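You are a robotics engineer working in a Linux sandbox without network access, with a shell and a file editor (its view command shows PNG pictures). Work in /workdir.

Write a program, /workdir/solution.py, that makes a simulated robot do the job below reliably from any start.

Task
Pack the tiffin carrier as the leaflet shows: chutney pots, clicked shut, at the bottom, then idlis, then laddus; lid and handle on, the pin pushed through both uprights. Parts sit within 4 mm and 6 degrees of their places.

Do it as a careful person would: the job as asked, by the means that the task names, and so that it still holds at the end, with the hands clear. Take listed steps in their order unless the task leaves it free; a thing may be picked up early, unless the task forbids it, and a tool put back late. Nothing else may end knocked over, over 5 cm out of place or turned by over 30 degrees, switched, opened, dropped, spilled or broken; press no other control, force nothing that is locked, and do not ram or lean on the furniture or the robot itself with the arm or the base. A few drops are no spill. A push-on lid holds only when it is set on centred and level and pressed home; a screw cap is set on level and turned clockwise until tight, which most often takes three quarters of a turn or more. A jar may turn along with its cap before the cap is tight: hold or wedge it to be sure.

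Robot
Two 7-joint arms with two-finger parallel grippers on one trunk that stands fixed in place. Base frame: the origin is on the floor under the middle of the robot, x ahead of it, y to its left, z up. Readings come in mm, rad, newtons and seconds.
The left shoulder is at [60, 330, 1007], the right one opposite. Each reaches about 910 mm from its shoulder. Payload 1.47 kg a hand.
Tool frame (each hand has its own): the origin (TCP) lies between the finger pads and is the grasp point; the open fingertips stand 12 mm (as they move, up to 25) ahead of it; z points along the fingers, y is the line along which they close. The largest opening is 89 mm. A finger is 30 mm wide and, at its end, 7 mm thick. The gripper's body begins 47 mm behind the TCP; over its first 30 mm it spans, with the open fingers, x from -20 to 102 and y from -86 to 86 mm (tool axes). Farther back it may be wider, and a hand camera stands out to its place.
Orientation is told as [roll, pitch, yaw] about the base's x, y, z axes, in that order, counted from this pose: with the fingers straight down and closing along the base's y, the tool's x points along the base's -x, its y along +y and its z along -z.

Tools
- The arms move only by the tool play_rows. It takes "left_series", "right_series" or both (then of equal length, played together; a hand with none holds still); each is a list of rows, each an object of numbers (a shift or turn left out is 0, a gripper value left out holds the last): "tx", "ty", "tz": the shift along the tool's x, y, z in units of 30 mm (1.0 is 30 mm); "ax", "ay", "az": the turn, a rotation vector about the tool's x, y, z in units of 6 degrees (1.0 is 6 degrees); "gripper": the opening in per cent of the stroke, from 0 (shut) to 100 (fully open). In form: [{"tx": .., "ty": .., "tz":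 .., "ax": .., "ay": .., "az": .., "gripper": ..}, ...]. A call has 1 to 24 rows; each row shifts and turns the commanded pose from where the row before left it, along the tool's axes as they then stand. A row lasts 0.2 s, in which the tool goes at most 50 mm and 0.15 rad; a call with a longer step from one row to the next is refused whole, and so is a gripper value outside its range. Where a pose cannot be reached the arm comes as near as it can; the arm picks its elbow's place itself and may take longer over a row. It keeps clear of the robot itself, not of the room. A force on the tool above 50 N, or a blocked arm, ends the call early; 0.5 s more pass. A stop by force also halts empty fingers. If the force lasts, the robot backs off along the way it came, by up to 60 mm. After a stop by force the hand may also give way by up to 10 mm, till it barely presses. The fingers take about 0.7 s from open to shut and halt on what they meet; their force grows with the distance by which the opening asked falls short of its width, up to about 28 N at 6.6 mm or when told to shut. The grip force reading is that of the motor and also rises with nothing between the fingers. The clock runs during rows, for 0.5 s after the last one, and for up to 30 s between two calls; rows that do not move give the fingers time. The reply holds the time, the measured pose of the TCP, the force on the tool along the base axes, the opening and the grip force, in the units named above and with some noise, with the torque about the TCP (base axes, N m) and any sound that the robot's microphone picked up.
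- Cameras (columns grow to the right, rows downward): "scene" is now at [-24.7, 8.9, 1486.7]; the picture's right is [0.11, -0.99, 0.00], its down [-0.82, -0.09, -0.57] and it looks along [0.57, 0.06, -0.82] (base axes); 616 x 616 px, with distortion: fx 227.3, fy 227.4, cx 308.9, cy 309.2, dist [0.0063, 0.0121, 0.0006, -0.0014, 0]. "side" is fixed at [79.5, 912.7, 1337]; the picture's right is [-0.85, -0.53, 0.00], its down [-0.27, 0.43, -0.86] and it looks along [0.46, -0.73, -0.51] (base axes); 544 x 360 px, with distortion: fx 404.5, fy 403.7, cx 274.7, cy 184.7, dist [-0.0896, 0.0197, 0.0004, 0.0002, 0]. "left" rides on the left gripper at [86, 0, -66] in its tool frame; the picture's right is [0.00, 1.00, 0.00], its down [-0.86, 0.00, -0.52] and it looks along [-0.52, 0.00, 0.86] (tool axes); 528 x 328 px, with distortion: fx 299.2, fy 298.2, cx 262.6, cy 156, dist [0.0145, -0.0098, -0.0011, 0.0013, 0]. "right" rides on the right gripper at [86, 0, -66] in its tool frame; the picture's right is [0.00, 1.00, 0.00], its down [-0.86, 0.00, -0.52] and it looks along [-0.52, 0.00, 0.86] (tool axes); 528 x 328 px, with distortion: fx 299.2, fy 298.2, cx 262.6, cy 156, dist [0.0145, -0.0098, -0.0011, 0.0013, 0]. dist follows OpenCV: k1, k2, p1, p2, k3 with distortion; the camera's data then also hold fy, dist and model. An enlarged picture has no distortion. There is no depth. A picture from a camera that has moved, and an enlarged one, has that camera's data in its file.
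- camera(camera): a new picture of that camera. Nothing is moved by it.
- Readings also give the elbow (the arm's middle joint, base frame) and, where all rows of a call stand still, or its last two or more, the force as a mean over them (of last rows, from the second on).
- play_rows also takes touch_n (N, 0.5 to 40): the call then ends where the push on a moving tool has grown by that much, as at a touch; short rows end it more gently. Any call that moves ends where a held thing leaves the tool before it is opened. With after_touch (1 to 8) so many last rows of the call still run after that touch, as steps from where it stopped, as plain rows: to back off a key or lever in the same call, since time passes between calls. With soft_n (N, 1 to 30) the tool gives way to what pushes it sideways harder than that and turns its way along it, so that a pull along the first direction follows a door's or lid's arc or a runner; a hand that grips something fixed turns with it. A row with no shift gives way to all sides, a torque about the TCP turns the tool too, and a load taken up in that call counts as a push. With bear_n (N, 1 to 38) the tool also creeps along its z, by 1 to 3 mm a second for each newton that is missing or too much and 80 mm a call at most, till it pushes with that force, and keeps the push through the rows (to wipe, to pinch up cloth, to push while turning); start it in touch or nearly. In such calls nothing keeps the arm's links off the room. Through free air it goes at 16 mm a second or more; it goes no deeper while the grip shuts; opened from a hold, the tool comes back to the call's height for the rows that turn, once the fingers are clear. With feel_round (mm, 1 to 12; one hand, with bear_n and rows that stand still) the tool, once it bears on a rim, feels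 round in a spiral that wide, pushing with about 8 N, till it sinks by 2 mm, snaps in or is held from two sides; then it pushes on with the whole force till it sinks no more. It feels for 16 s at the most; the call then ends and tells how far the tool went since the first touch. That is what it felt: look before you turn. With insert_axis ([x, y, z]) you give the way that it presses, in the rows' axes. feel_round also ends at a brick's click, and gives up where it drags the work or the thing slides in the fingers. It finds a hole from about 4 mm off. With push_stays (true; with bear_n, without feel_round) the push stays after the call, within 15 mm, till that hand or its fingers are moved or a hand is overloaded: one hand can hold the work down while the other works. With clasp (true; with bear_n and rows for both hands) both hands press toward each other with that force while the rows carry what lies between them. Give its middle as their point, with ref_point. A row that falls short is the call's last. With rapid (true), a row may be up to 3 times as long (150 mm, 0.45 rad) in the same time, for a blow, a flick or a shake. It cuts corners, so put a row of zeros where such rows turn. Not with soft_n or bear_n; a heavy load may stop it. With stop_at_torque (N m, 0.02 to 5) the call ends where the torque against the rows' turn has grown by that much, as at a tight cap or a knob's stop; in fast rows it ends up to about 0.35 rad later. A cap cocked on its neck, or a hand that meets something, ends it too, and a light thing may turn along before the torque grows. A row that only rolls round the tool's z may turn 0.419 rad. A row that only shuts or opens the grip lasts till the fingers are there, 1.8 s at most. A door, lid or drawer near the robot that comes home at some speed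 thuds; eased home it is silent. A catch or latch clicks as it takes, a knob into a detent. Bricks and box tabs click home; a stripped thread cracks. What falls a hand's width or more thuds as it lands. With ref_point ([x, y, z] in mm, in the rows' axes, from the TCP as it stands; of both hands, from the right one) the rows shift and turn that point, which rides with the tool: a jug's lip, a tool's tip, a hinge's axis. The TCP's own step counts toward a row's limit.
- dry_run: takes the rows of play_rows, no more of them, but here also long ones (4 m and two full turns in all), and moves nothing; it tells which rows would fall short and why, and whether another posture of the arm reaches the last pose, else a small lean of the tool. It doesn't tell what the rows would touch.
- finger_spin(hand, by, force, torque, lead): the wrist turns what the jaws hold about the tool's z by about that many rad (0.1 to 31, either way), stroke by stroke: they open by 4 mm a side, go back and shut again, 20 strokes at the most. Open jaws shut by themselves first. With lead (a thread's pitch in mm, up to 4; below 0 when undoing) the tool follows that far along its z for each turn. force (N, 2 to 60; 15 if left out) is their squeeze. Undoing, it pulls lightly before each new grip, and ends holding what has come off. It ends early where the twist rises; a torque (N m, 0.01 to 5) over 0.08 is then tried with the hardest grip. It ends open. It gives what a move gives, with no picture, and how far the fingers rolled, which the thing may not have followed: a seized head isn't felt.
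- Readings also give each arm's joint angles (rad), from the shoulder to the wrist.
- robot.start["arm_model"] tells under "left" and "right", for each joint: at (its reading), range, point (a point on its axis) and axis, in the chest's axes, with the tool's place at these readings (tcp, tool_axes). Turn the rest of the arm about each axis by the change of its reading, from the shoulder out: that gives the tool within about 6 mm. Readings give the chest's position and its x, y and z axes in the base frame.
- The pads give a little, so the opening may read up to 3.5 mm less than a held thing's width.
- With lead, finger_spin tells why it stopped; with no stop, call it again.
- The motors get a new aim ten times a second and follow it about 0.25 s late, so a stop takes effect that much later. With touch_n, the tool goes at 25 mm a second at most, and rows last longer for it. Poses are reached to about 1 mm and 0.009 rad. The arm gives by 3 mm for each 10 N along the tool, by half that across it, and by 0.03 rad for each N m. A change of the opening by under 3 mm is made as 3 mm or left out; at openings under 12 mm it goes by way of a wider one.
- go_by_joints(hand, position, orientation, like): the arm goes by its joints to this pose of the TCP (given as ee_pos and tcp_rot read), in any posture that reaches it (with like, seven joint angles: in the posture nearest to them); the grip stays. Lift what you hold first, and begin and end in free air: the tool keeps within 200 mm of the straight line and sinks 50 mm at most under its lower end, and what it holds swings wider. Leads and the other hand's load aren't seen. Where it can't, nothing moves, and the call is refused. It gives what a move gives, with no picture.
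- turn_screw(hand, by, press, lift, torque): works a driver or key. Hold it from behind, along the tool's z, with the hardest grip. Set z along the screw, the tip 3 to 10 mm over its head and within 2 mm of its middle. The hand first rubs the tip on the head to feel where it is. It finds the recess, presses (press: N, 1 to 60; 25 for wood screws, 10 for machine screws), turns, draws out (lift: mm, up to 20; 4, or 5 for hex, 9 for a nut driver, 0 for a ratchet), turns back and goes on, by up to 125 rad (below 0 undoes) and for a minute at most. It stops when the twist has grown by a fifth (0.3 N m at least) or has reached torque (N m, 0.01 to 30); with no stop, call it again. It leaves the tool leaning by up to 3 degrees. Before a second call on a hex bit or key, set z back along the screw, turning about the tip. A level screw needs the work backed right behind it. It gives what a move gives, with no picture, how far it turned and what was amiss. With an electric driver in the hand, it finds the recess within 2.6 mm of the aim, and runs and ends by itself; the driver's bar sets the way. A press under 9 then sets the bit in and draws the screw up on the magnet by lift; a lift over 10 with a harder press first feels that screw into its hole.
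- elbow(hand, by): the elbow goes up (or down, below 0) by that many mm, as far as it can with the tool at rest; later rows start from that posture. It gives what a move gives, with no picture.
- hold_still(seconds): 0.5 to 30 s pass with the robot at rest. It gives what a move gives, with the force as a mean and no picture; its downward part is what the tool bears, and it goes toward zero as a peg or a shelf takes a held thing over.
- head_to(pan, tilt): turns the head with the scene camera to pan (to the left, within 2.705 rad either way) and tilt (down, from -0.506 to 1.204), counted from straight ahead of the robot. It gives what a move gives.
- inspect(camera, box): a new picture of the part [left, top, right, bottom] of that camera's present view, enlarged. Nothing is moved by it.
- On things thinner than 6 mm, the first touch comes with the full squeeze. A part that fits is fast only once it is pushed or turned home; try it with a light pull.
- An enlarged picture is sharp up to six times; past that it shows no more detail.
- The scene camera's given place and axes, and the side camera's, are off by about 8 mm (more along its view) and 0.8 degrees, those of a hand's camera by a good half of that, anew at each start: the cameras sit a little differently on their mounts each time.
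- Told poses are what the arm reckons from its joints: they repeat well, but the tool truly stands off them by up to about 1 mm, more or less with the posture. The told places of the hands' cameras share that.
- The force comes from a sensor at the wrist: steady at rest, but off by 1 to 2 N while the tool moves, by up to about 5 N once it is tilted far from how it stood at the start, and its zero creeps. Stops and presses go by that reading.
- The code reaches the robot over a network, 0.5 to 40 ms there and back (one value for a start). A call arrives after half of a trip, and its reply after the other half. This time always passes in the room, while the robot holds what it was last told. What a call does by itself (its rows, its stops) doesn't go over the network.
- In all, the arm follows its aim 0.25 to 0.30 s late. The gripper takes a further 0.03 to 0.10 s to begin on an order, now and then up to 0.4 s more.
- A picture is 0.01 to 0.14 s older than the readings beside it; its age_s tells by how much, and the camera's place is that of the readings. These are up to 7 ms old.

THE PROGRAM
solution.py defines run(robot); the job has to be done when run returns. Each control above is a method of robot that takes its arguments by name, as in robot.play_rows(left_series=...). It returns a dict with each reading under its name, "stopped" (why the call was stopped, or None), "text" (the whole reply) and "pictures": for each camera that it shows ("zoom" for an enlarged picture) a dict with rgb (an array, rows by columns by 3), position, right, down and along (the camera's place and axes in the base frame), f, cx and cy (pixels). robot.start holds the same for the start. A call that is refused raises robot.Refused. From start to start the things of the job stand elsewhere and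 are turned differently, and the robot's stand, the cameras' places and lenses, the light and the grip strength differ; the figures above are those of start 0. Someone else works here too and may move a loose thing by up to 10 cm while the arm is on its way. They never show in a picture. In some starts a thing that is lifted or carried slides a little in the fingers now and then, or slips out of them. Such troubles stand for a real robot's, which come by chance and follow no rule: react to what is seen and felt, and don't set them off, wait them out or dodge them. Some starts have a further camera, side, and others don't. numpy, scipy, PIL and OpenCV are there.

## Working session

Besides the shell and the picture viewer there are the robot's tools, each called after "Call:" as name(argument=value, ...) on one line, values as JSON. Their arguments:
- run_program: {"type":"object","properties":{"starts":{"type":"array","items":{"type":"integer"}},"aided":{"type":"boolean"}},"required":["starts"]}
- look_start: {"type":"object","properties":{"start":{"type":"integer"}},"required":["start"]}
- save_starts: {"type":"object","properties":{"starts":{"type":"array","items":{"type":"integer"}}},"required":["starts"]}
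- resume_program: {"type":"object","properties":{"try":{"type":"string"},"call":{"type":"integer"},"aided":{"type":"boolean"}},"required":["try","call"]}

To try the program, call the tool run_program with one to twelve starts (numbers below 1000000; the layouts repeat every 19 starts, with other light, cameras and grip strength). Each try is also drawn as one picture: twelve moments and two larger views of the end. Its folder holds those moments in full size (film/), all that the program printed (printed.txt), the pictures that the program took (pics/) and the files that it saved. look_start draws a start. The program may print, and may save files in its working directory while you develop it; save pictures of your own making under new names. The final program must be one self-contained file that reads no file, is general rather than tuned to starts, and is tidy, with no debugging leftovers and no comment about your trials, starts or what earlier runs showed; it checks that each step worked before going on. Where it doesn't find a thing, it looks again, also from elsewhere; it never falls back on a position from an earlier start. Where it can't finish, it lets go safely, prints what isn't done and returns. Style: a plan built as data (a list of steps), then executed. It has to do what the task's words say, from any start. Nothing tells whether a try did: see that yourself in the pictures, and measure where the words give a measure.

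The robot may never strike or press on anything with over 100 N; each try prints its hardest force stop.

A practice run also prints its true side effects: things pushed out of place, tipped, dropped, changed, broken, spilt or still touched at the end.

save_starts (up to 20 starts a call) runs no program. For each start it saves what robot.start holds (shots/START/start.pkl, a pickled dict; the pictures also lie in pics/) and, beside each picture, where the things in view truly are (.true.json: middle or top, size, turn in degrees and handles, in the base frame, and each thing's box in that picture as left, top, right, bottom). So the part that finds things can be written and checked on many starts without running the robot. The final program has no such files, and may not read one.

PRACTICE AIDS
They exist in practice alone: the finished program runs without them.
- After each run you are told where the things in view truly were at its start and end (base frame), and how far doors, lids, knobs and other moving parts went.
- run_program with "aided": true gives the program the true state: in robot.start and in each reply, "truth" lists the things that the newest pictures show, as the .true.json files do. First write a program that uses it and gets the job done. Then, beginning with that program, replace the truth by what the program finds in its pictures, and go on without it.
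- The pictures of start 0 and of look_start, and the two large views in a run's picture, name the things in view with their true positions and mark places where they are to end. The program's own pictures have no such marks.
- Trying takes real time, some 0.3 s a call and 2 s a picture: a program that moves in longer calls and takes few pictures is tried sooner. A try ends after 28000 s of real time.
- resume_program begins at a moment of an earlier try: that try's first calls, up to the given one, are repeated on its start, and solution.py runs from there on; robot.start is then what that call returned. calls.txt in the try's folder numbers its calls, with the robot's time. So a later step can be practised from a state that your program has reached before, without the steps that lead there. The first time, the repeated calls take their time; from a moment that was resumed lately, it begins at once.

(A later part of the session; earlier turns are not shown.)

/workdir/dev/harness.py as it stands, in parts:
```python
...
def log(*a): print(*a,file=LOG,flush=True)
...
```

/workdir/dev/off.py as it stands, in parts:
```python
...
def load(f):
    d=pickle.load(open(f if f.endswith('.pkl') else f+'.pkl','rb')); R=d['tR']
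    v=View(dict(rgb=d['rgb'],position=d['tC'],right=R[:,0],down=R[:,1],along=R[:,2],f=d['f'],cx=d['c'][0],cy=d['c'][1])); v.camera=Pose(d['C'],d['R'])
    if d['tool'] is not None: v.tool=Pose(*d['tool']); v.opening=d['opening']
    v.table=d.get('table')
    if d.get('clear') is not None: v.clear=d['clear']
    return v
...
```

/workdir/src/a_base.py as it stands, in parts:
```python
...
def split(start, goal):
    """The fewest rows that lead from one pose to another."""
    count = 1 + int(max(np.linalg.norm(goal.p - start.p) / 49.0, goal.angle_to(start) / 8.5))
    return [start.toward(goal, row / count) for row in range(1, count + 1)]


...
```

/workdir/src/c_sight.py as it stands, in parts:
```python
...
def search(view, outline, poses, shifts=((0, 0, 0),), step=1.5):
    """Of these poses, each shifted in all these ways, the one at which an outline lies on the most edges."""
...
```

View /tmp/a.png

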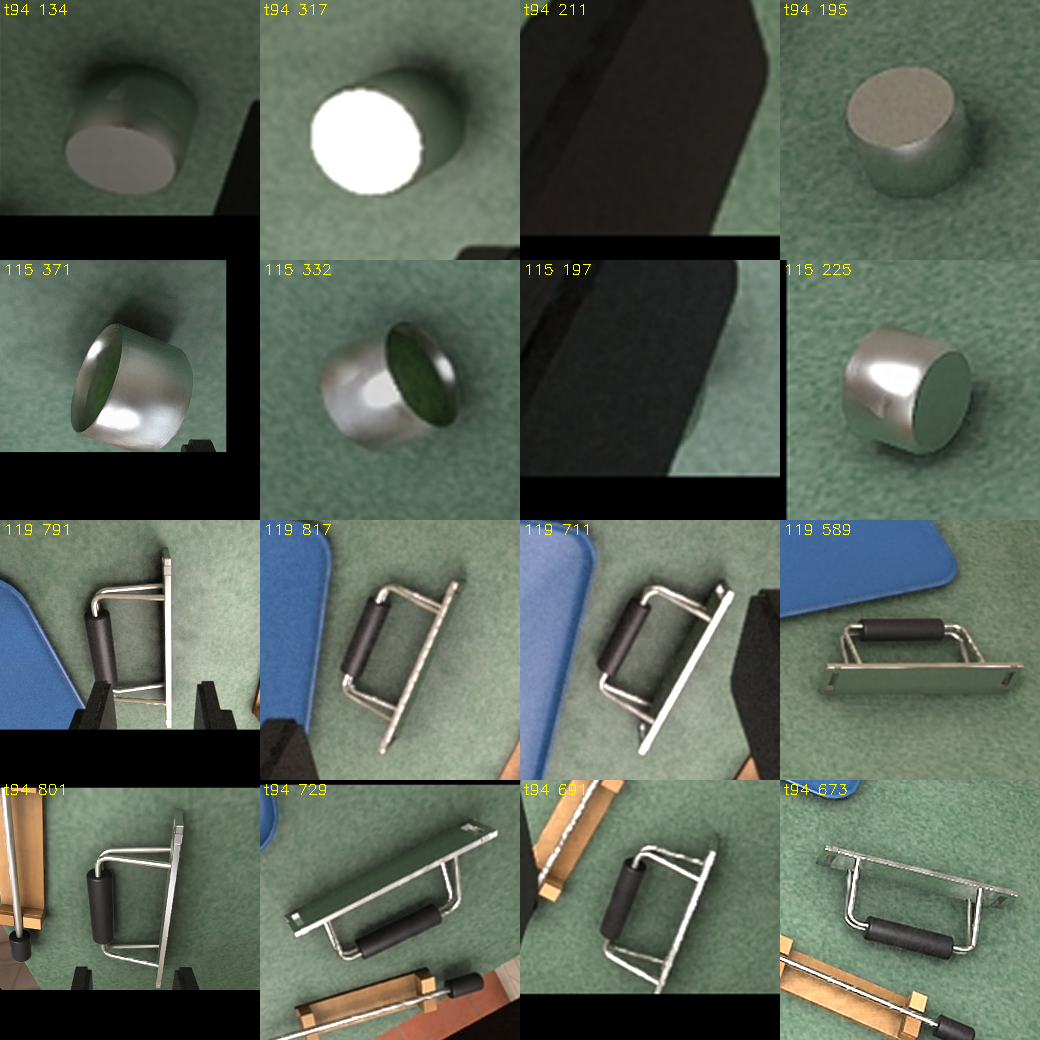

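```bash
cd /workdir; cat > /tmp/d2.py <<'P'
import glob,re,pickle,os,numpy as np
np.set_printoptions(precision=0,suppress=True)
runs=sorted(r for r in glob.glob('/workdir/runs/0[45]*') if os.path.exists(r+'/log.txt'))
def vec(s): return np.array(s.split(),float)
for r in runs:
    L=open(r+'/log.txt').read().split('\n')
    if any(l.startswith('DROP') for l in L): continue
    step=''
    for i,l in enumerate(L):
        if l.startswith('====='): step=l[6:].split(' try')[0]
        if 'TROUBLE' in l and ('slipped' in l or 'left the tool' in l):
            prev=[x for x in L[max(0,i-12):i] if re.match(r'\d+ play',x)]
            if len(prev)<2: continue
            call=int(prev[-1].split()[0]); kind=[k for k in ('tin','pot','cap','idli','laddu','lid','handle','pin') if ' '+k in step][0]
            P=[re.search(r't [\d.]+ \[([^\]]*)\] \[([^\]]*)\]',x) for x in prev[-2:]]
            a,b=vec(P[0].group(1)),vec(P[1].group(1))
            best=None
            for v in [v for v in sorted(glob.glob(r+'/v/*.pkl')) if call<int(v[-7:-4])<call+8]:
                T=pickle.load(open(v,'rb'))['truth']
                if not T: continue
                T=T['things'] if isinstance(T,dict) else T
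                c=[(np.linalg.norm(np.array(t['centre'][:2])-b[:2]),t['centre'],t['tilt']) for t in T if t['name'].endswith(kind)]
                if c and (best is None or min(c)[0]<best[0]): best=min(c)
            print(r[-12:].strip('/s'),kind,a,b,'lean',vec(P[1].group(2))[1:],'->',best and (round(best[0]),best[1],best[2]))
P
python3 /tmp/d2.py | sort -k2,2
```

```text
042_start63 cap [377.  57. 819.] [377.  57. 958.] lean [0. 0.] -> None
053_start104 cap [493. 272. 767.] [494. 271. 822.] lean [-12.   0.] -> None
054_start124 cap [448. 165. 958.] [548.  77. 958.] lean [-8.  0.] -> None
054_start124 cap [592.  -1. 960.] [593.  -0. 855.] lean [-12.   0.] -> None
040_start50 handle [ 508. -365.  800.] [ 508. -366.  855.] lean [0. 0.] -> (4, [508.0, -362.0, 769.0], 0)
042_start58 handle [ 567. -284.  855.] [ 567. -283.  982.] lean [0. 0.] -> (2, [566.0, -281.0, 769.0], 0)
050_start63 handle [ 693. -311.  856.] [ 693. -311.  964.] lean [ 0. -0.] -> (14, [699.0, -298.0, 769.0], 0)
052_start100 handle [ 445. -286.  995.] [ 448. -157.  993.] lean [-0. -0.] -> (27, [436.0, -181.0, 769.0], 0)
052_start94 handle [ 394. -285.  855.] [ 393. -285.  976.] lean [0. 0.] -> (24, [369.0, -281.0, 752.0], 97)
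053_start101 handle [ 693. -310.  855.] [ 693. -311.  990.] lean [0. 0.] -> (11, [697.0, -301.0, 769.0], 0)
054_start119 handle [ 442. -287.  855.] [ 442. -288.  994.] lean [-0. -0.] -> (69, [509.0, -301.0, 752.0], 97)
040_start41 idli [519. 125. 962.] [519. 125. 876.] lean [-0.  0.] -> (258, [627.0, -109.0, 755.0], 0)
050_start72 idli [ 586. -238.  774.] [ 586. -238.  830.] lean [-12.   0.] -> None
053_start101 idli [ 578. -168.  774.] [ 578. -169.  829.] lean [-12.  -0.] -> None
040_start41 laddu [480. 104. 966.] [479. 104. 924.] lean [-8. -0.] -> None
042_start61 laddu [ 641. -194.  967.] [549.  67. 966.] lean [-8.  0.] -> (45, [587.0, 42.0, 854.0], 0)
042_start55 lid [363. -75. 968.] [585.  37. 968.] lean [-0. -0.] -> (250, [361.0, -73.0, 749.0], 0)
042_start55 lid [500.  -6. 968.] [586.  36. 968.] lean [-0. -0.] -> (249, [363.0, -75.0, 749.0], 0)
042_start63 lid [368. -85. 969.] [486.  -6. 969.] lean [-0.  0.] -> (9, [494.0, -9.0, 795.0], 68)
040_start47 pot [522.  54. 832.] [522.  55. 970.] lean [0. 0.] -> (94, [511.0, 148.0, 755.0], 0)
040_start51 pot [575. 280. 776.] [574. 280. 832.] lean [-8.  0.] -> (53, [551.0, 232.0, 755.0], 0)
042_start62 pot [500. 115. 777.] [499. 115. 832.] lean [0. 0.] -> (60, [439.0, 116.0, 755.0], 0)
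050_start58 pot [605. 314. 831.] [605. 314. 970.] lean [-12.   0.] -> (232, [615.0, 82.0, 763.0], 0)
050_start72 pot [529.  43. 972.] [530.  43. 842.] lean [ 0. -0.] -> (3, [530.0, 40.0, 763.0], 0)
052_start98 pot [341. 184. 779.] [340. 184. 834.] lean [0. 0.] -> (5, [336.0, 180.0, 755.0], 0)
052_start98 pot [430. 306. 832.] [429. 306. 918.] lean [-8.  0.] -> (7, [423.0, 309.0, 755.0], 0)
053_start94 pot [446. 202. 832.] [446. 202. 970.] lean [-8.  0.] -> (119, [427.0, 320.0, 755.0], 0)
054_start115 pot [603. 314. 777.] [604. 315. 833.] lean [-8.  0.] -> (46, [609.0, 360.0, 762.0], 90)
054_start123 pot [556. 163. 970.] [604.  60. 970.] lean [-8.  0.] -> (49, [648.0, 38.0, 763.0], 0)
041_start52 tin [593. 639. 982.] [586. 276. 982.] lean [ 0. -0.] -> (110, [544.0, 377.0, 764.0], 0)
041_start52 tin [599. 390. 843.] [599. 390. 968.] lean [-0.  0.] -> (57, [543.0, 380.0, 764.0], 0)
050_start72 tin [605. 199. 983.] [606. 199. 857.] lean [0. 0.] -> (69, [585.0, 133.0, 801.0], 71)
052_start94 tin [430. 434. 983.] [564. 142. 982.] lean [-0.  0.] -> (85, [543.0, 60.0, 768.0], 0)
053_start108 tin [729. 582. 982.] [623. 366. 982.] lean [10. -0.] -> (51, [673.0, 373.0, 764.0], 0)
054_start119 tin [638. 282. 788.] [638. 283. 843.] lean [0. 0.] -> (56, [586.0, 261.0, 764.0], 0)
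054_start120 tin [600. 278. 842.] [600. 277. 922.] lean [0. 0.] -> (57, [579.0, 224.0, 764.0], 0)
```

```bash
cd /workdir; wc -l src/*; cat src/a_base.py src/b_shapes.py
```

```text
   403 src/a_base.py
   269 src/b_shapes.py
   339 src/c_sight.py
   175 src/d_scan.py
   256 src/e_world.py
   204 src/f_plan.py
   671 src/g_job.py
  2317 total
"""Packs a tiffin carrier as its leaflet shows.

The head camera surveys the table, the hand cameras (calibrated on the table's speckle) measure
each part, and a list of steps is carried out, each checked by sight and by touch.
Units are mm, degrees and newtons, in the robot's base frame unless something else is said.
"""
import collections
import contextlib
import copy
import functools
import itertools
from dataclasses import dataclass, field

import cv2
import numpy as np
from scipy.optimize import least_squares
from scipy.spatial.transform import Rotation


class Trouble(Exception):
    """A step did not go as it should."""


FAULTS = (Trouble, ValueError, IndexError, cv2.error)       # the others arise where a picture shows too little


# ---------------------------------------------------------------- geometry

UP = np.array([0.0, 0.0, 1.0])
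FINGERS_DOWN = np.diag([-1.0, 1.0, -1.0])


def wrap(angle, period=360.0):
    return (angle + period / 2) % period - period / 2


def heading(angle):
    return np.array([np.cos(np.radians(angle)), np.sin(np.radians(angle)), 0.0])


def bearing(vector):
    return np.degrees(np.arctan2(vector[1], vector[0]))


def unit(vector):
    return vector / np.linalg.norm(vector, axis=-1, keepdims=True)


def apart(a, b):
    """Distance between two places as seen from above."""
    return float(np.hypot(a[0] - b[0], a[1] - b[1]))


def turned(yaw=0.0, pitch=0.0, roll=0.0):
    return Rotation.from_euler("xyz", [roll, pitch, yaw], degrees=True).as_matrix()


@dataclass
class Pose:
    """A place p and axes R (columns). `a * b` chains poses, `a(points)` carries points over."""
    p: np.ndarray
    R: np.ndarray = field(default_factory=lambda: np.eye(3))

    def __post_init__(self):
        self.p = np.array(self.p, float)

    def __mul__(self, other):
        return Pose(self.p + self.R @ other.p, self.R @ other.R)

    def __call__(self, points):
        return self.p + np.asarray(points, float) @ self.R.T

    def inverse(self):
        back = np.linalg.inv(self.R)
        return Pose(-back @ self.p, back)

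    def shifted(self, by):
        return Pose(self.p + by, self.R)

    def raised(self, by):
        return self.shifted(by * UP)

    def toward(self, other, share):
        turn = Rotation.from_matrix(self.R.T @ other.R).as_rotvec()
        return Pose(self.p + share * (other.p - self.p), self.R @ Rotation.from_rotvec(share * turn).as_matrix())

    def angle_to(self, other):
        return np.degrees(Rotation.from_matrix(self.R.T @ other.R).magnitude())

    @property
    def yaw(self):
        return bearing(self.R[:, 0])

    @property
    def tilt(self):
        return np.degrees(np.arccos(min(1.0, abs(self.R[2, 2]))))


def standing(place, yaw=0.0):
    """Pose of a thing that stands upright."""
    return Pose(place, turned(yaw))


def tool_pose(place, yaw, lean=0.0, roll=0.0):
    """Fingers down and turned by yaw; a positive lean lifts the hand camera."""
    return Pose(place, turned(yaw, lean, roll) @ FINGERS_DOWN)


def tool_angles(pose):
    """Yaw, lean and roll of a tool pose."""
    return Rotation.from_matrix(pose.R @ FINGERS_DOWN).as_euler("xyz", degrees=True)[::-1]


# ---------------------------------------------------------------- the hand and the arm

STROKE = 88.9
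GAZE = np.array([-0.517, 0.0, 0.856]) / np.hypot(0.517, 0.856)
LENS = Pose([86.25, 0.0, -65.5], np.column_stack([[0, 1, 0], np.cross(GAZE, [0, 1, 0]), GAZE]))   # in the tool frame
UPPER_ARM, FOREARM, FOREARM_CRANK = 297.7, 351.2, 12.75
WRIST_BACK, WRIST_SIDE, WRIST_BULGE = 247.0, 76.0, 115.0
ELBOW_OUT, ELBOW_IN = 75.0, 180.0              # how far it may stand outward of the shoulder, and how near the trunk's axis
ELBOW_BULGES = ((0.0, 125.0), (100.0, 62.0))   # balls along the elbow's axis that have to clear the wall: offset, radius
LIFT = 55.0                                    # every grasp is entered and left by this much of straight way


def tip_ahead(opening):
    """How far the fingertips stand ahead of the TCP; the fingers swing on 55 mm links."""
    return np.sqrt(55.0 ** 2 - (opening / 2 - 9.0) ** 2) - 30.0


def viewpoint(target, distance, yaw, lean):
    """The tool pose whose camera looks at target from that distance."""
    pose = tool_pose(target, yaw, lean)
    return pose.shifted(-pose.R @ LENS([0, 0, distance]))


def per_cent(opening):
    return float(np.clip(100.0 * opening / STROKE, 0, 100))


def gently(rows):
    """The shares of a way at which its rows end, with shorter rows at the start and at the end."""
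    count = max(1, int(np.ceil(rows)))
    steps = np.ones(count) if count < 2 else np.array([0.4, 0.8] + [1.0] * (count - 2) + [0.8, 0.4])
    return np.cumsum(steps) / steps.sum()


def split(start, goal):
    """The fewest rows that lead from one pose to another."""
    count = 1 + int(max(np.linalg.norm(goal.p - start.p) / 49.0, goal.angle_to(start) / 8.5))
    return [start.toward(goal, row / count) for row in range(1, count + 1)]


class Arm:
    """One arm: what it can reach, and its moves."""

    def __init__(self, robot, readings, side):
        self.robot, self.readings, self.side = robot, readings, side
        model = robot.start["arm_model"][side]
        chest = Pose(readings["chest position"], np.array(readings["chest axes"]).T)
        self.joints = list(zip(model["at"], chest(model["point"]), unit(np.array(model["axis"]) @ chest.R.T)))
        self.tool, self.limits = chest * Pose(model["tcp"], np.array(model["tool_axes"]).T), np.array(model["range"])
        self.shoulder = chest(model["point"][1])
        self.sense = np.sign(model["axis"][6][2])
        self.aim = self.pose
        self.snapped = False                   # a snap has been heard since this was last reset
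        self.ledge = np.array([-np.inf, 0.0])  # y and z of the top edge of the wall on the right, once it has been seen

    def reading(self, name):
        return np.array(self.readings[f"{self.side}_{name}"], float)

    @property
    def pose(self):
        roll, pitch, yaw = np.degrees(self.reading("tcp_rot"))
        return tool_pose(self.reading("ee_pos"), yaw, pitch, roll)

    @property
    def width(self):
        return float(self.reading("width"))

    @property
    def squeeze(self):
        return float(self.reading("gripper_force"))

    def twist(self, pose):
        """The tool's yaw counted from the middle of the last joint's range."""
        return wrap(tool_angles(pose)[0] - bearing(pose.p - self.shoulder) - 180.0)

    def slack(self, pose, twist_limit=158.0):
        """How easily the arm reaches a pose with its elbow up: below 0 it does not."""
        z = pose.R[:, 2]
        hub = pose.p - WRIST_BACK * z - self.shoulder
        out = unit(hub * [1, 1, 0])
        ahead = unit(out - (out @ z) * z)
        wrist = hub - WRIST_SIDE * ahead
        span = np.linalg.norm(wrist)
        stretch = UPPER_ARM + FOREARM - span - 8.0
        fold = span - 175.0
        if min(stretch, fold) < 0:
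            return min(stretch, fold)
        corner = np.arccos((span ** 2 + FOREARM ** 2 - UPPER_ARM ** 2) / (2 * span * FOREARM))
        slope = np.arcsin(wrist[2] / span) - corner - np.radians(FOREARM_CRANK)
        forearm = np.cos(slope) * out + np.sin(slope) * UP
        bend = np.degrees(np.arctan2(forearm @ ahead, forearm @ z))
        skew = np.degrees(np.arctan2(forearm @ np.cross(z, ahead), abs(forearm @ ahead) + 0.2))
        last = np.degrees(np.arctan2(pose.R[:, 0] @ np.cross(z, ahead), pose.R[:, 0] @ ahead))
        return min(stretch, fold, 2 * (bend - 8.0), 2 * (45.0 - abs(skew)), 2 * (twist_limit - abs(last) - 0.5 * abs(skew)))

    def within_reach(self, pose):
        """The pose, drawn toward the shoulder as far as the arm's length demands."""
        inward = unit((self.shoulder - pose.p) * [1, 1, 0])
        drawn = (pose.shifted(by * inward) for by in range(0, 120, 3))
        return next((nearer for nearer in drawn if self.slack(nearer, np.inf) > 2.0), pose)

    def swung(self, pose, axis, angle):
        """The pose, turned about an axis through the shoulder."""
        turn = Rotation.from_rotvec(angle * axis, degrees=True).as_matrix()
        return Pose(self.shoulder, turn) * pose.shifted(-self.shoulder)

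    def between(self, start, goal, speed, twist):
        """Rows along the straight way, gentle at both ends, that turn the last joint by that twist."""
        first, last = tool_angles(start), tool_angles(goal)
        swing = wrap(bearing(goal.p - self.shoulder) - bearing(start.p - self.shoulder))
        change = np.array([twist + swing, last[1] - first[1], last[2] - first[2]])
        rows = max(np.linalg.norm(goal.p - start.p) / (0.2 * speed), np.linalg.norm(change) / min(7.5, speed / 18.0))
        return [tool_pose(start.p + s * (goal.p - start.p), *(first + s * change)) for s in gently(rows)]

    def route(self, *goals, speed=200.0):
        """Rows that lead from goal to goal in straight lines."""
        joint = self.sense * np.degrees(self.reading("joint angles")[6])
        rows, twist = [self.aim], joint + wrap(self.twist(self.aim) - joint)
        for goal in goals:
            change = self.twist(goal) - twist
            change = wrap(change) if abs(wrap(change)) < 15.0 else change
            rows += self.between(rows[-1], goal, speed, change)
            twist += change
        return rows[1:]

    def reachable_route(self, *goals):
        """Rows that lead from goal to goal, drawn toward the shoulder where the arm is too short for the straight way."""
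        stops = [goal for before, goal in zip([self.aim, *goals], goals)
                 if np.linalg.norm(goal.p - before.p) > 1.0 or goal.angle_to(before) > 1.0]
        return [self.within_reach(row) for row in self.route(*stops)[:-1]] + [goals[-1]] * bool(stops)

    def call(self, control, **arguments):
        try:
            reply = getattr(self.robot, control)(**arguments)
        except self.robot.Refused as refusal:
            raise Trouble(f"{control} was refused: {refusal}") from refusal
        self.readings.update(reply)
        self.snapped |= "snap" in reply["text"]
        return reply

    def play(self, rows, **options):
        return self.call("play_rows", **{f"{self.side}_series": rows}, **options)

    def follow(self, poses, opening=None, **options):
        """Goes through the poses, one a row unless that is too long. Returns why it stopped early, or None."""
        while poses:
            poses = [row for before, after in zip([self.aim] + poses, poses) for row in split(before, after)]
            batch, rows = poses[:24], []
            for before, after in zip([self.aim] + batch, batch):
                step = before.inverse() * after
                turn = Rotation.from_matrix(step.R).as_rotvec(degrees=True)
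                values = map(float, [*(step.p / 30.0), *(turn / 6.0)])
                rows.append(dict(zip(("tx", "ty", "tz", "ax", "ay", "az"), values)))
            if opening is not None:
                rows[0]["gripper"], opening = per_cent(opening), None
            stopped = self.play(rows, **options)["stopped"]
            goal, now = batch[-1], self.pose
            off, askew = np.linalg.norm(now.p - goal.p), now.angle_to(goal)
            self.aim = now if stopped or off > 2.0 or askew > 1.0 else goal.toward(now, 0.3)
            if stopped and "left the tool" in stopped and self.squeeze > 0.7 and self.width > 2.0:
                poses = poses[1 + int(np.argmin([np.linalg.norm(p.p - now.p) + 5 * p.angle_to(now) for p in batch])):]
            elif stopped or off > 8.0 or askew > 3.0:
                return stopped or "the arm fell short"
            else:
                poses = poses[24:]
        return None

    def drive(self, poses, opening=None):
        """A move that is expected to meet nothing."""
        stopped = self.follow(poses, opening)
        if stopped:
            raise Trouble(f"the {self.side} hand was stopped on its way: {stopped}")

    def go(self, *goals, speed=200.0, opening=None):
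        self.drive(self.route(*goals, speed=speed), opening)

    def roam(self, *goals, opening=None):
        """Goes from goal to goal through free air, minding its reach and its elbow."""
        self.tuck(*goals, goals[-1].raised(-LIFT))
        self.drive(self.reachable_route(*goals) or [goals[-1]] * (opening is not None), opening)

    def settle(self, goal):
        """Goes to a pose nearby, as exactly as the arm can."""
        for _ in range(2):
            if np.linalg.norm(self.aim.p - goal.p) > 0.6 or self.aim.angle_to(goal) > 0.3:
                self.go(goal, speed=60.0)

    def feel(self, goal, force=4.0, beyond=0.0, via=()):
        """Goes to a pose, and that far beyond it, till it touches. Returns how far short of it it stayed."""
        stretch = goal.p - [self.aim, *via][-1].p
        way = unit(stretch)
        near = goal.shifted(-way * min(5.0, 0.8 * np.linalg.norm(stretch)))
        last = [near.shifted(s * (goal.p + beyond * way - near.p)) for s in np.linspace(0, 1, 4 + int(beyond / 1.5))[1:]]
        stopped = self.follow(self.route(*via, near, speed=60.0) + last, touch_n=force)
        if stopped and "as much as was asked" not in stopped:
            raise Trouble(f"the {self.side} hand was stopped: {stopped}")
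        return float((goal.p - self.pose.p) @ way)

    def strain(self, by, rows=2):
        """Shifts the commanded pose of a tool that bears on something."""
        step = self.aim.R.T @ by / (30.0 * rows)
        self.play([dict(zip(("tx", "ty", "tz"), map(float, step)))] * rows + [{}] * 2)

    def press(self, limit):
        """Bears straight down till something snaps, with about that force at most."""
        start, free = self.pose.p[2], self.reading("force")
        downward = 0.5 * unit((self.shoulder - self.pose.p) * [1, 1, 0]) - UP      # a pushing arm spreads outward
        strained, force = np.zeros(3), np.zeros(3)
        while not self.snapped and force[2] < limit and start - self.pose.p[2] < 4.5 and strained[2] > -35.0:
            step = (5.0 if force[2] < 9.0 else 2.0) * downward + 0.5 * force * [1, 1, 0]
            self.strain(step)
            strained, force = strained + step, self.reading("force") - free
        self.strain(-strained - max(start - self.pose.p[2] - 1.0, 0.0) * UP, 5)
        self.aim = self.pose

    def swing_up(self, height):
        """Lifts the whole arm about its shoulder, and a little outward, till the tool is that high."""
        rows = [self.aim]
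        while rows[-1].p[2] < height:
            across = unit(np.cross(rows[-1].p - self.shoulder, UP))
            outward = np.sign(self.shoulder[1]) * (len(rows) < 5) * UP
            rows.append(self.swung(rows[-1], across + outward, 1.5))
        self.drive(rows[1:])

    def chain(self, angles):
< truncated lines 348-365 >
...ngles, rows):
        """The least room (mm) left to the elbow and the joints while the tool goes through the rows."""
        room = np.inf
        for row in rows:
            angles = self.solved(angles, row)
            elbow, _, rates = self.chain(angles)
            outward, to_wall = np.sign(self.shoulder[1]) * (elbow[1] - self.shoulder[1]), -np.sign(rates[4, 3]) * rates[3:, 3]
            room = min(room, ELBOW_OUT - outward, apart(elbow, [0, 0]) - ELBOW_IN, 100.0 * (1.3 - abs(angles[2])),
                       300.0 * np.min([angles - self.limits[:, 0], self.limits[:, 1] - angles]) - 10.0,
                       *(np.linalg.norm(np.maximum((elbow + offset * to_wall)[1:] - self.ledge, 0)) - radius
                         for offset, radius in ELBOW_BULGES))
        return room

    def swivels(self):
        """Joint angles that leave the tool where it is, with the elbow swung further and further either way."""
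        start = self.reading("joint angles")
        _, tool, rates = self.chain(start)
        for sense in (-1, 1):
            angles, idle = start, sense * np.linalg.svd(rates)[2][-1]
            for _ in range(14):
                angles = self.solved(angles + 0.12 * idle, tool)
                onward = np.linalg.svd(self.chain(angles)[2])[2][-1]
                idle = np.sign(onward @ idle) * onward
                yield angles

    def tuck(self, *goals):
        """Swings the elbow beforehand where it would run out of room on the way to these goals."""
        rows = [self.aim, *self.reachable_route(*goals)]
        room = self.elbow_room(self.reading("joint angles"), rows)
        if room > 0 or max(self.elbow_room(angles, rows) for angles in self.swivels()) < room + 10.0:
            return
        self.go(self.within_reach(self.aim.raised(25.0)))
        rows = [self.aim, *self.reachable_route(*goals)]
        best = max(self.swivels(), key=lambda angles: self.elbow_room(angles, rows))
        with contextlib.suppress(Trouble):
            self.call("go_by_joints", hand=self.side, position=self.reading("ee_pos").tolist(),
                      orientation=self.reading("tcp_rot").tolist(), like=best.tolist())
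        self.aim = self.pose

    def grip(self, opening, wait=0):
        self.play([{"gripper": per_cent(opening)}] + [{}] * wait)

    def rest(self):
        """Lets the arm come to rest. Returns the mean force on the tool."""
        self.call("hold_still", seconds=0.5)
        return self.reading("force")


# ---------------------------------------------------------------- the parts

TIN_OUTER, TIN_INNER, TIN_HEIGHT, TIN_FLOOR, TIN_PITCH = 58.5, 55.7, 48.0, 4.0, 44.0
FRAME_DISC, FRAME_FLOOR, FRAME_HEIGHT = 60.0, 4.0, 180.0
UPRIGHT, UPRIGHT_THICKNESS, HOLE_HEIGHT = 62.0, 3.0, 162.5
POT_RADIUS, POT_HEIGHT, CAP_RADIUS, CAP_HEIGHT = 22.0, 30.0, 24.85, 9.0
LID_RADIUS, KNOB_RADIUS, LID_HEIGHT = 58.7, 24.0, 19.0
BAR_HEIGHT, BAR_RADIUS = 50.0, 9.2
PIN_KNOB, PIN_TIP = 12.0, 162.0                # along the pin from the middle of its knob
LADDU_RADIUS, LADDU_HEIGHT = 19.0, 35.0
TRAY, TRAY_FLOOR, WALL_HEIGHT = np.array([121.0, 76.0, 12.0]), 4.0, 420.0
LEAFLET = np.array([150.0, 211.0, 260.0])      # how far it leans back, half its width, its height


def stroke(*corners, weight=1.0, spacing=1.5):
    """Outline samples along straight lines; each row is a point, a direction and a weight."""
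    corners = np.array(corners, float)
    lines = np.diff(corners, axis=0)
    lengths = np.linalg.norm(lines, axis=1)
    counts = np.maximum(np.round(lengths / spacing), 1).astype(int)
    line = np.repeat(np.arange(len(lines)), counts)
    share = (np.arange(len(line)) - (np.cumsum(counts) - counts)[line] + 0.5) / counts[line]
    return np.column_stack([corners[line] + share[:, None] * lines[line], unit(lines)[line], weight * (lengths / counts)[line]])


def circle(radius, z, spacing=2.0):
    angles = np.linspace(0, 2 * np.pi, max(12, int(2 * np.pi * radius / spacing)), endpoint=False)
    return np.column_stack([radius * np.cos(angles), radius * np.sin(angles), np.full_like(angles, z)])


def ring(radius, z, weight=1.0):
    points = circle(radius, z)
    return np.column_stack([points, np.cross(UP, points) / radius, np.full(len(points), 2.0 * weight)])


def facing(samples, eye, sign=1):
    """The samples on that side of a round thing which faces the eye (or, with sign -1, faces away)."""
    flat = samples[:, :2]
    return samples[sign * np.sum(flat * (eye[:2] - flat), 1) > 0]


def beside_drum(samples, eye, radius, top):
    """The samples that an upright drum about the origin does not hide."""
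    points = samples[:, :3]
    way = (eye - points)[:, :2] * np.clip((top - points[:, 2:]) / np.maximum(eye[2] - points[:, 2:], 1e-3), 0, 1)
    along = np.clip(-np.sum(points[:, :2] * way, 1) / (np.sum(way ** 2, 1) + 1e-9), 0, 1)
    return samples[(np.linalg.norm(points[:, :2] + along[:, None] * way, axis=1) > radius) | (points[:, 2] > top)]


def through_mouth(samples, eye, radius, top):
    """The samples that are seen through the round mouth of a vessel."""
    points = samples[:, :3]
    crossing = points + (eye - points) * (top - points[:, 2:]) / (eye[2] - points[:, 2:])
    return samples[np.linalg.norm(crossing[:, :2], axis=1) < radius]


def contour(cloud, eye, weight=1.0):
    """The silhouette of a convex solid."""
    ahead = unit(cloud.mean(0) - eye)
    right = unit(np.cross(ahead, np.eye(3)[np.abs(ahead).argmin()]))
    rays = cloud - eye
    flat = 1e3 * np.column_stack([rays @ right, rays @ np.cross(ahead, right)]) / (rays @ ahead)[:, None]
    order = cv2.convexHull(flat.astype(np.float32), returnPoints=False).ravel()
    return stroke(*cloud[np.append(order, order[0])], weight=weight)


def slab(corners, thickness, eye, weight=1.0):
    """The visible edges of a convex plate; thickness is the vector from one face to the other."""
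    front, thickness = np.array(corners, float), np.array(thickness, float)
    edges = np.roll(front, -1, 0) - front
    outward = np.cross(edges, thickness)
    outward *= np.sign(np.sum(outward * (front - front.mean(0)), 1))[:, None]
    side_seen = np.sum(outward * (eye - front), 1) > 0
    rows = []
    for face, normal in ((front, -thickness), (front + thickness, thickness)):
        face_seen = normal @ (eye - face[0]) > 0
        rows += [stroke(a, a + edge, weight=weight) for a, edge, seen in zip(face, edges, side_seen) if seen or face_seen]
    return np.vstack(rows + [stroke(a, a + thickness, weight=weight)
                             for a, seen in zip(front, side_seen | np.roll(side_seen, 1)) if seen])


def drum(radius, bottom, top, spacing=4.0):
    """Points on the wall of an upright drum."""
    return np.vstack([circle(radius, z, spacing) for z in np.linspace(bottom, top, int((top - bottom) / spacing) + 2)])


def roller(radius, first, last, z=0.0):
    """Points on the wall of a drum that lies along x."""
    return drum(radius, first, last, 2.5)[:, ::-1] + z * UP


def block(low, high, spacing=4.0):
    """Points that fill a box."""
    axes = [np.linspace(a, b, int(abs(b - a) / spacing) + 2) for a, b in zip(low, high)]
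    return np.stack(np.meshgrid(*axes), -1).reshape(-1, 3)


def bun(radius, height, fullness):
    """Points on a round piece of food."""
    levels = [circle(1.0, np.sin(a), 0.17) * [np.cos(a) ** fullness, np.cos(a) ** fullness, 1]
              for a in np.linspace(-1.5, 1.5, 19)]
    return np.vstack(levels) * [radius, radius, height / 2] + height / 2 * UP


def lathe(*profile):
    """Points on a round thing whose profile runs through these radii and heights."""
    corners = np.array(profile, float)
    between = np.vstack([corners, (corners[1:] + corners[:-1]) / 2])
    return np.vstack([circle(radius, z, 3.0) for radius, z in between])


def rounded_rectangle(half_x, half_y, radius, z):
    angles = np.radians(np.arange(7.5, 360, 15))
    arcs = np.column_stack([np.cos(angles), np.sin(angles)])
    flat = np.sign(arcs) * [half_x - radius, half_y - radius] + radius * arcs
    return np.column_stack([flat, np.full(len(flat), z)])


def rim_outline(eye):
    return np.vstack([ring(TIN_OUTER - 0.3, TIN_HEIGHT), facing(ring(TIN_INNER - 0.2, TIN_HEIGHT, 0.7), eye),
                      facing(ring(TIN_INNER - 0.2, TIN_HEIGHT - 0.9, 0.7), eye, -1)])


def lug_outline(eye):
    plates = [slab([[sx * 58.5, y, 24], [sx * 67, y, 24], [sx * 67, y, 40], [sx * 58.5, y, 40]], [0, 1.6, 0], eye)
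              for sx in (-1, 1) for y in (-11.0, 9.4)]
    samples = beside_drum(np.vstack(plates), eye, TIN_OUTER, TIN_HEIGHT)
    return samples[(samples[:, 2] > 39.9) | (np.abs(samples[:, 0]) > 66.9)]


def tin_outline(eye):
    floor = through_mouth(np.vstack([ring(53.0, 3.6, 0.5), ring(TIN_INNER, 6.0, 0.5)]), eye, TIN_INNER, TIN_HEIGHT)
    return np.vstack([rim_outline(eye), floor, facing(ring(57.0, 6.2, 0.7), eye), lug_outline(eye)])


def upright_outline(eye, above=FRAME_FLOOR, crest=2.0):
    """The frame's two uprights, from that height up; crest is the weight of their flat tops."""
    profile = [(-8, above), (8, above), (8, 173), (3, FRAME_HEIGHT), (-3, FRAME_HEIGHT), (-8, 173)]
    samples = np.vstack([slab([[x - UPRIGHT_THICKNESS / 2, y, z] for y, z in profile], [UPRIGHT_THICKNESS, 0, 0], eye)
                         for x in (-UPRIGHT, UPRIGHT)])
    samples[:, 6] *= np.select([samples[:, 2] > FRAME_HEIGHT - 0.1, samples[:, 2] > 172.0], [crest, 2.0], 0.35)
    return samples[samples[:, 2] > above + 0.1]


def disc_outline(_eye):
    return ring(FRAME_DISC, FRAME_FLOOR)


def frame_outline(eye):
    return np.vstack([disc_outline(eye), upright_outline(eye)])


def pot_outline(eye):
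    wall = contour(SOLIDS["pot"][0], eye)
    wall[wall[:, 2] < POT_HEIGHT - 0.1, 6] *= 0.5
    chutney = through_mouth(ring(20.3, 24.7, 0.7), eye, POT_RADIUS - 1.0, POT_HEIGHT)
    return np.vstack([wall, facing(ring(POT_RADIUS - 1.0, POT_HEIGHT), eye), chutney])


def cap_outline(eye):
    return np.vstack([contour(SOLIDS["cap"][0], eye), facing(ring(CAP_RADIUS, CAP_HEIGHT - 1.0, 0.3), eye),
                      ring(20.0, CAP_HEIGHT, 0.4)])


def lid_outline(eye):
    edge = beside_drum(ring(LID_RADIUS, 6.0), eye, KNOB_RADIUS, LID_HEIGHT)
    return np.vstack([edge, ring(KNOB_RADIUS - 1.1, LID_HEIGHT), facing(ring(KNOB_RADIUS, 10.0, 0.5), eye)])


def plate_outline(_eye):
    """The top of the handle's plate with its two slots."""
    def oblong(x0, x1, y, weight):
        return stroke(*[[x, side * y, 3.0] for x, side in ((x0, -1), (x1, -1), (x1, 1), (x0, 1), (x0, -1))], weight=weight)

    return np.vstack([oblong(-69, 69, 15, 1.0), oblong(59.4, 64.6, 9, 1.5), oblong(-64.6, -59.4, 9, 1.5)])


def handle_outline(eye):
    return np.vstack([plate_outline(eye), contour(SOLIDS["handle"][1], eye)])


def shaft_outline(eye):
    samples = contour(SOLIDS["pin"][1], eye)
    return samples[samples[:, 0] > PIN_KNOB + 4]


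def pin_outline(eye):
    return np.vstack([contour(SOLIDS["pin"][0], eye, 2.0), shaft_outline(eye)])


def tray_outline(_eye):
    corners = rounded_rectangle(*TRAY[:2], 18.0, TRAY[2])
    return stroke(*corners, corners[0], spacing=3.0)


def leaflet_outline(_eye):
    back, side, top = LEAFLET
    return stroke([back / 3, -side, top / 3], [0, -side, 0], [0, side, 0], [back / 3, side, top / 3], spacing=4.0)


def silhouette(kind):
    return lambda eye: contour(SOLIDS[kind][0], eye)


SOLIDS = {
    "frame": [drum(FRAME_DISC, 0, FRAME_FLOOR)]
    + [block([x - 1.5, -8, 0], [x + 1.5, 8, FRAME_HEIGHT]) for x in (-UPRIGHT, UPRIGHT)],
    "tin": [np.vstack([drum(TIN_OUTER, 0, TIN_HEIGHT), *(circle(TIN_INNER, z, 1.3) for z in np.arange(8, TIN_HEIGHT + 1, 4))])]
    + [block([x, -11, 24], [x + 8, 11, 40]) for x in (-67, 59)],
    "pot": [np.vstack([drum(POT_RADIUS, 24, POT_HEIGHT, 2.0), drum(POT_RADIUS, 3.5, 20), circle(18.5, 0)])],
    "cap": [drum(CAP_RADIUS, 0, CAP_HEIGHT - 1.0, 2.0)],
    "idli": [lathe((16.6, 0), (23.4, 6.5), (23.6, 14), (21.5, 17.7), (11.2, 22.9))],
    "laddu": [bun(LADDU_RADIUS, LADDU_HEIGHT, 0.76)],
    "lid": [np.vstack([drum(LID_RADIUS, 0, 6), circle(42, 9, 5)]), drum(KNOB_RADIUS, 10, LID_HEIGHT)],
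    "handle": [block([-69, -15, 0], [69, 15, 3]), roller(BAR_RADIUS, -30, 30, BAR_HEIGHT)]
    + [block([x - 2, -12, 3], [x + 2, 12, BAR_HEIGHT]) for x in (-44, 44)],
    "pin": [roller(7.6, -PIN_KNOB, PIN_KNOB),
            np.vstack([roller(2.3, PIN_KNOB, PIN_TIP - 4), roller(0.6, PIN_TIP - 0.1, PIN_TIP)])],
    "tray": [tray_outline(None)[:, :3]],
    "wall": [block([-400, 0, 0], [400, 0, WALL_HEIGHT], 12.0)],
    "leaflet": [block([0, -1, 0], [1, 1, 0], 0.04) @ [LEAFLET * [1, 0, 1], LEAFLET * [0, 1, 0], [0, 0, 0]]],
}
OUTLINES = {
    "frame": frame_outline, "tin": tin_outline, "pot": pot_outline, "cap": cap_outline,
    "idli": silhouette("idli"), "laddu": silhouette("laddu"), "lid": lid_outline, "handle": handle_outline,
    "pin": pin_outline, "tray": tray_outline, "leaflet": leaflet_outline,
}
TWO_PARTS = {"tin": (rim_outline, lug_outline), "frame": (disc_outline, upright_outline)}
FOOD = ("idli", "laddu")
SMALL = ("pot", "cap", *FOOD)
ROUND = (*SMALL, "lid")


def finger_boxes(opening):
    """The moving parts of the gripper in the tool frame, each as its lowest and highest corner."""
    half, tip = opening / 2, tip_ahead(opening)
    parts = [(15.5, half, half + 6.7, tip - 40, tip), (8, half, half + 14, tip - 40, tip - 7),
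             (14, half - 4, half + 17, tip - 56, tip - 38), (10, half, half + 28, tip - 66, tip - 52),
             (6, half, half + 46, tip - 84, tip - 62)]
    return np.array([[[-x, min(side * y0, side * y1), z0], [x, max(side * y0, side * y1), z1]]
                     for x, y0, y1, z0, z1 in parts for side in (-1, 1)])


BODY_BOXES = np.array([                        # the rest of the hand: body, flange, camera, its stalk, cable box
    [[-24, -52, -70], [29.5, 52, -49]], [[-27, -50, -90], [31, 50, -70]], [[-32, -48, -115], [33.5, 48, -90]],
    [[-38, -46, -290], [38, 46, -115]], [[72, -15, -104], [110, 15, -65]], [[33, -12, -130], [85, 12, -88]],
    [[-59, -16, -120], [-33, 16, -83]]])


def finger_outline(opening):
    """The silhouette of the two fingertips, as their own camera sees it."""
    half, tip = opening / 2, tip_ahead(opening)

    def plate(half_x, radius, end, y0, y1):
        flat = rounded_rectangle(half_x, 30.0, radius, 0.0)
        return np.vstack([np.column_stack([flat[:, 0], np.full(len(flat), y), flat[:, 1] + end - 30]) for y in (y0, y1)])

    def outline(eye):
        rows = []
        for side in (-1, 1):
            rubber = contour(plate(15.0, 3.0, tip - 1, side * half, side * (half + 1.5)), eye)
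            metal = contour(plate(16.0, 4.0, tip, side * (half + 1.5), side * (half + 6.5)), eye)
            rows.append(rubber[(np.abs(rubber[:, 1]) < half + 0.1) & (rubber[:, 2] > tip - 25)])
            rows.append(metal[(np.abs(metal[:, 1]) > half + 1.6) & (metal[:, 2] > tip - 14)])
        return np.vstack(rows)

    return outline
```

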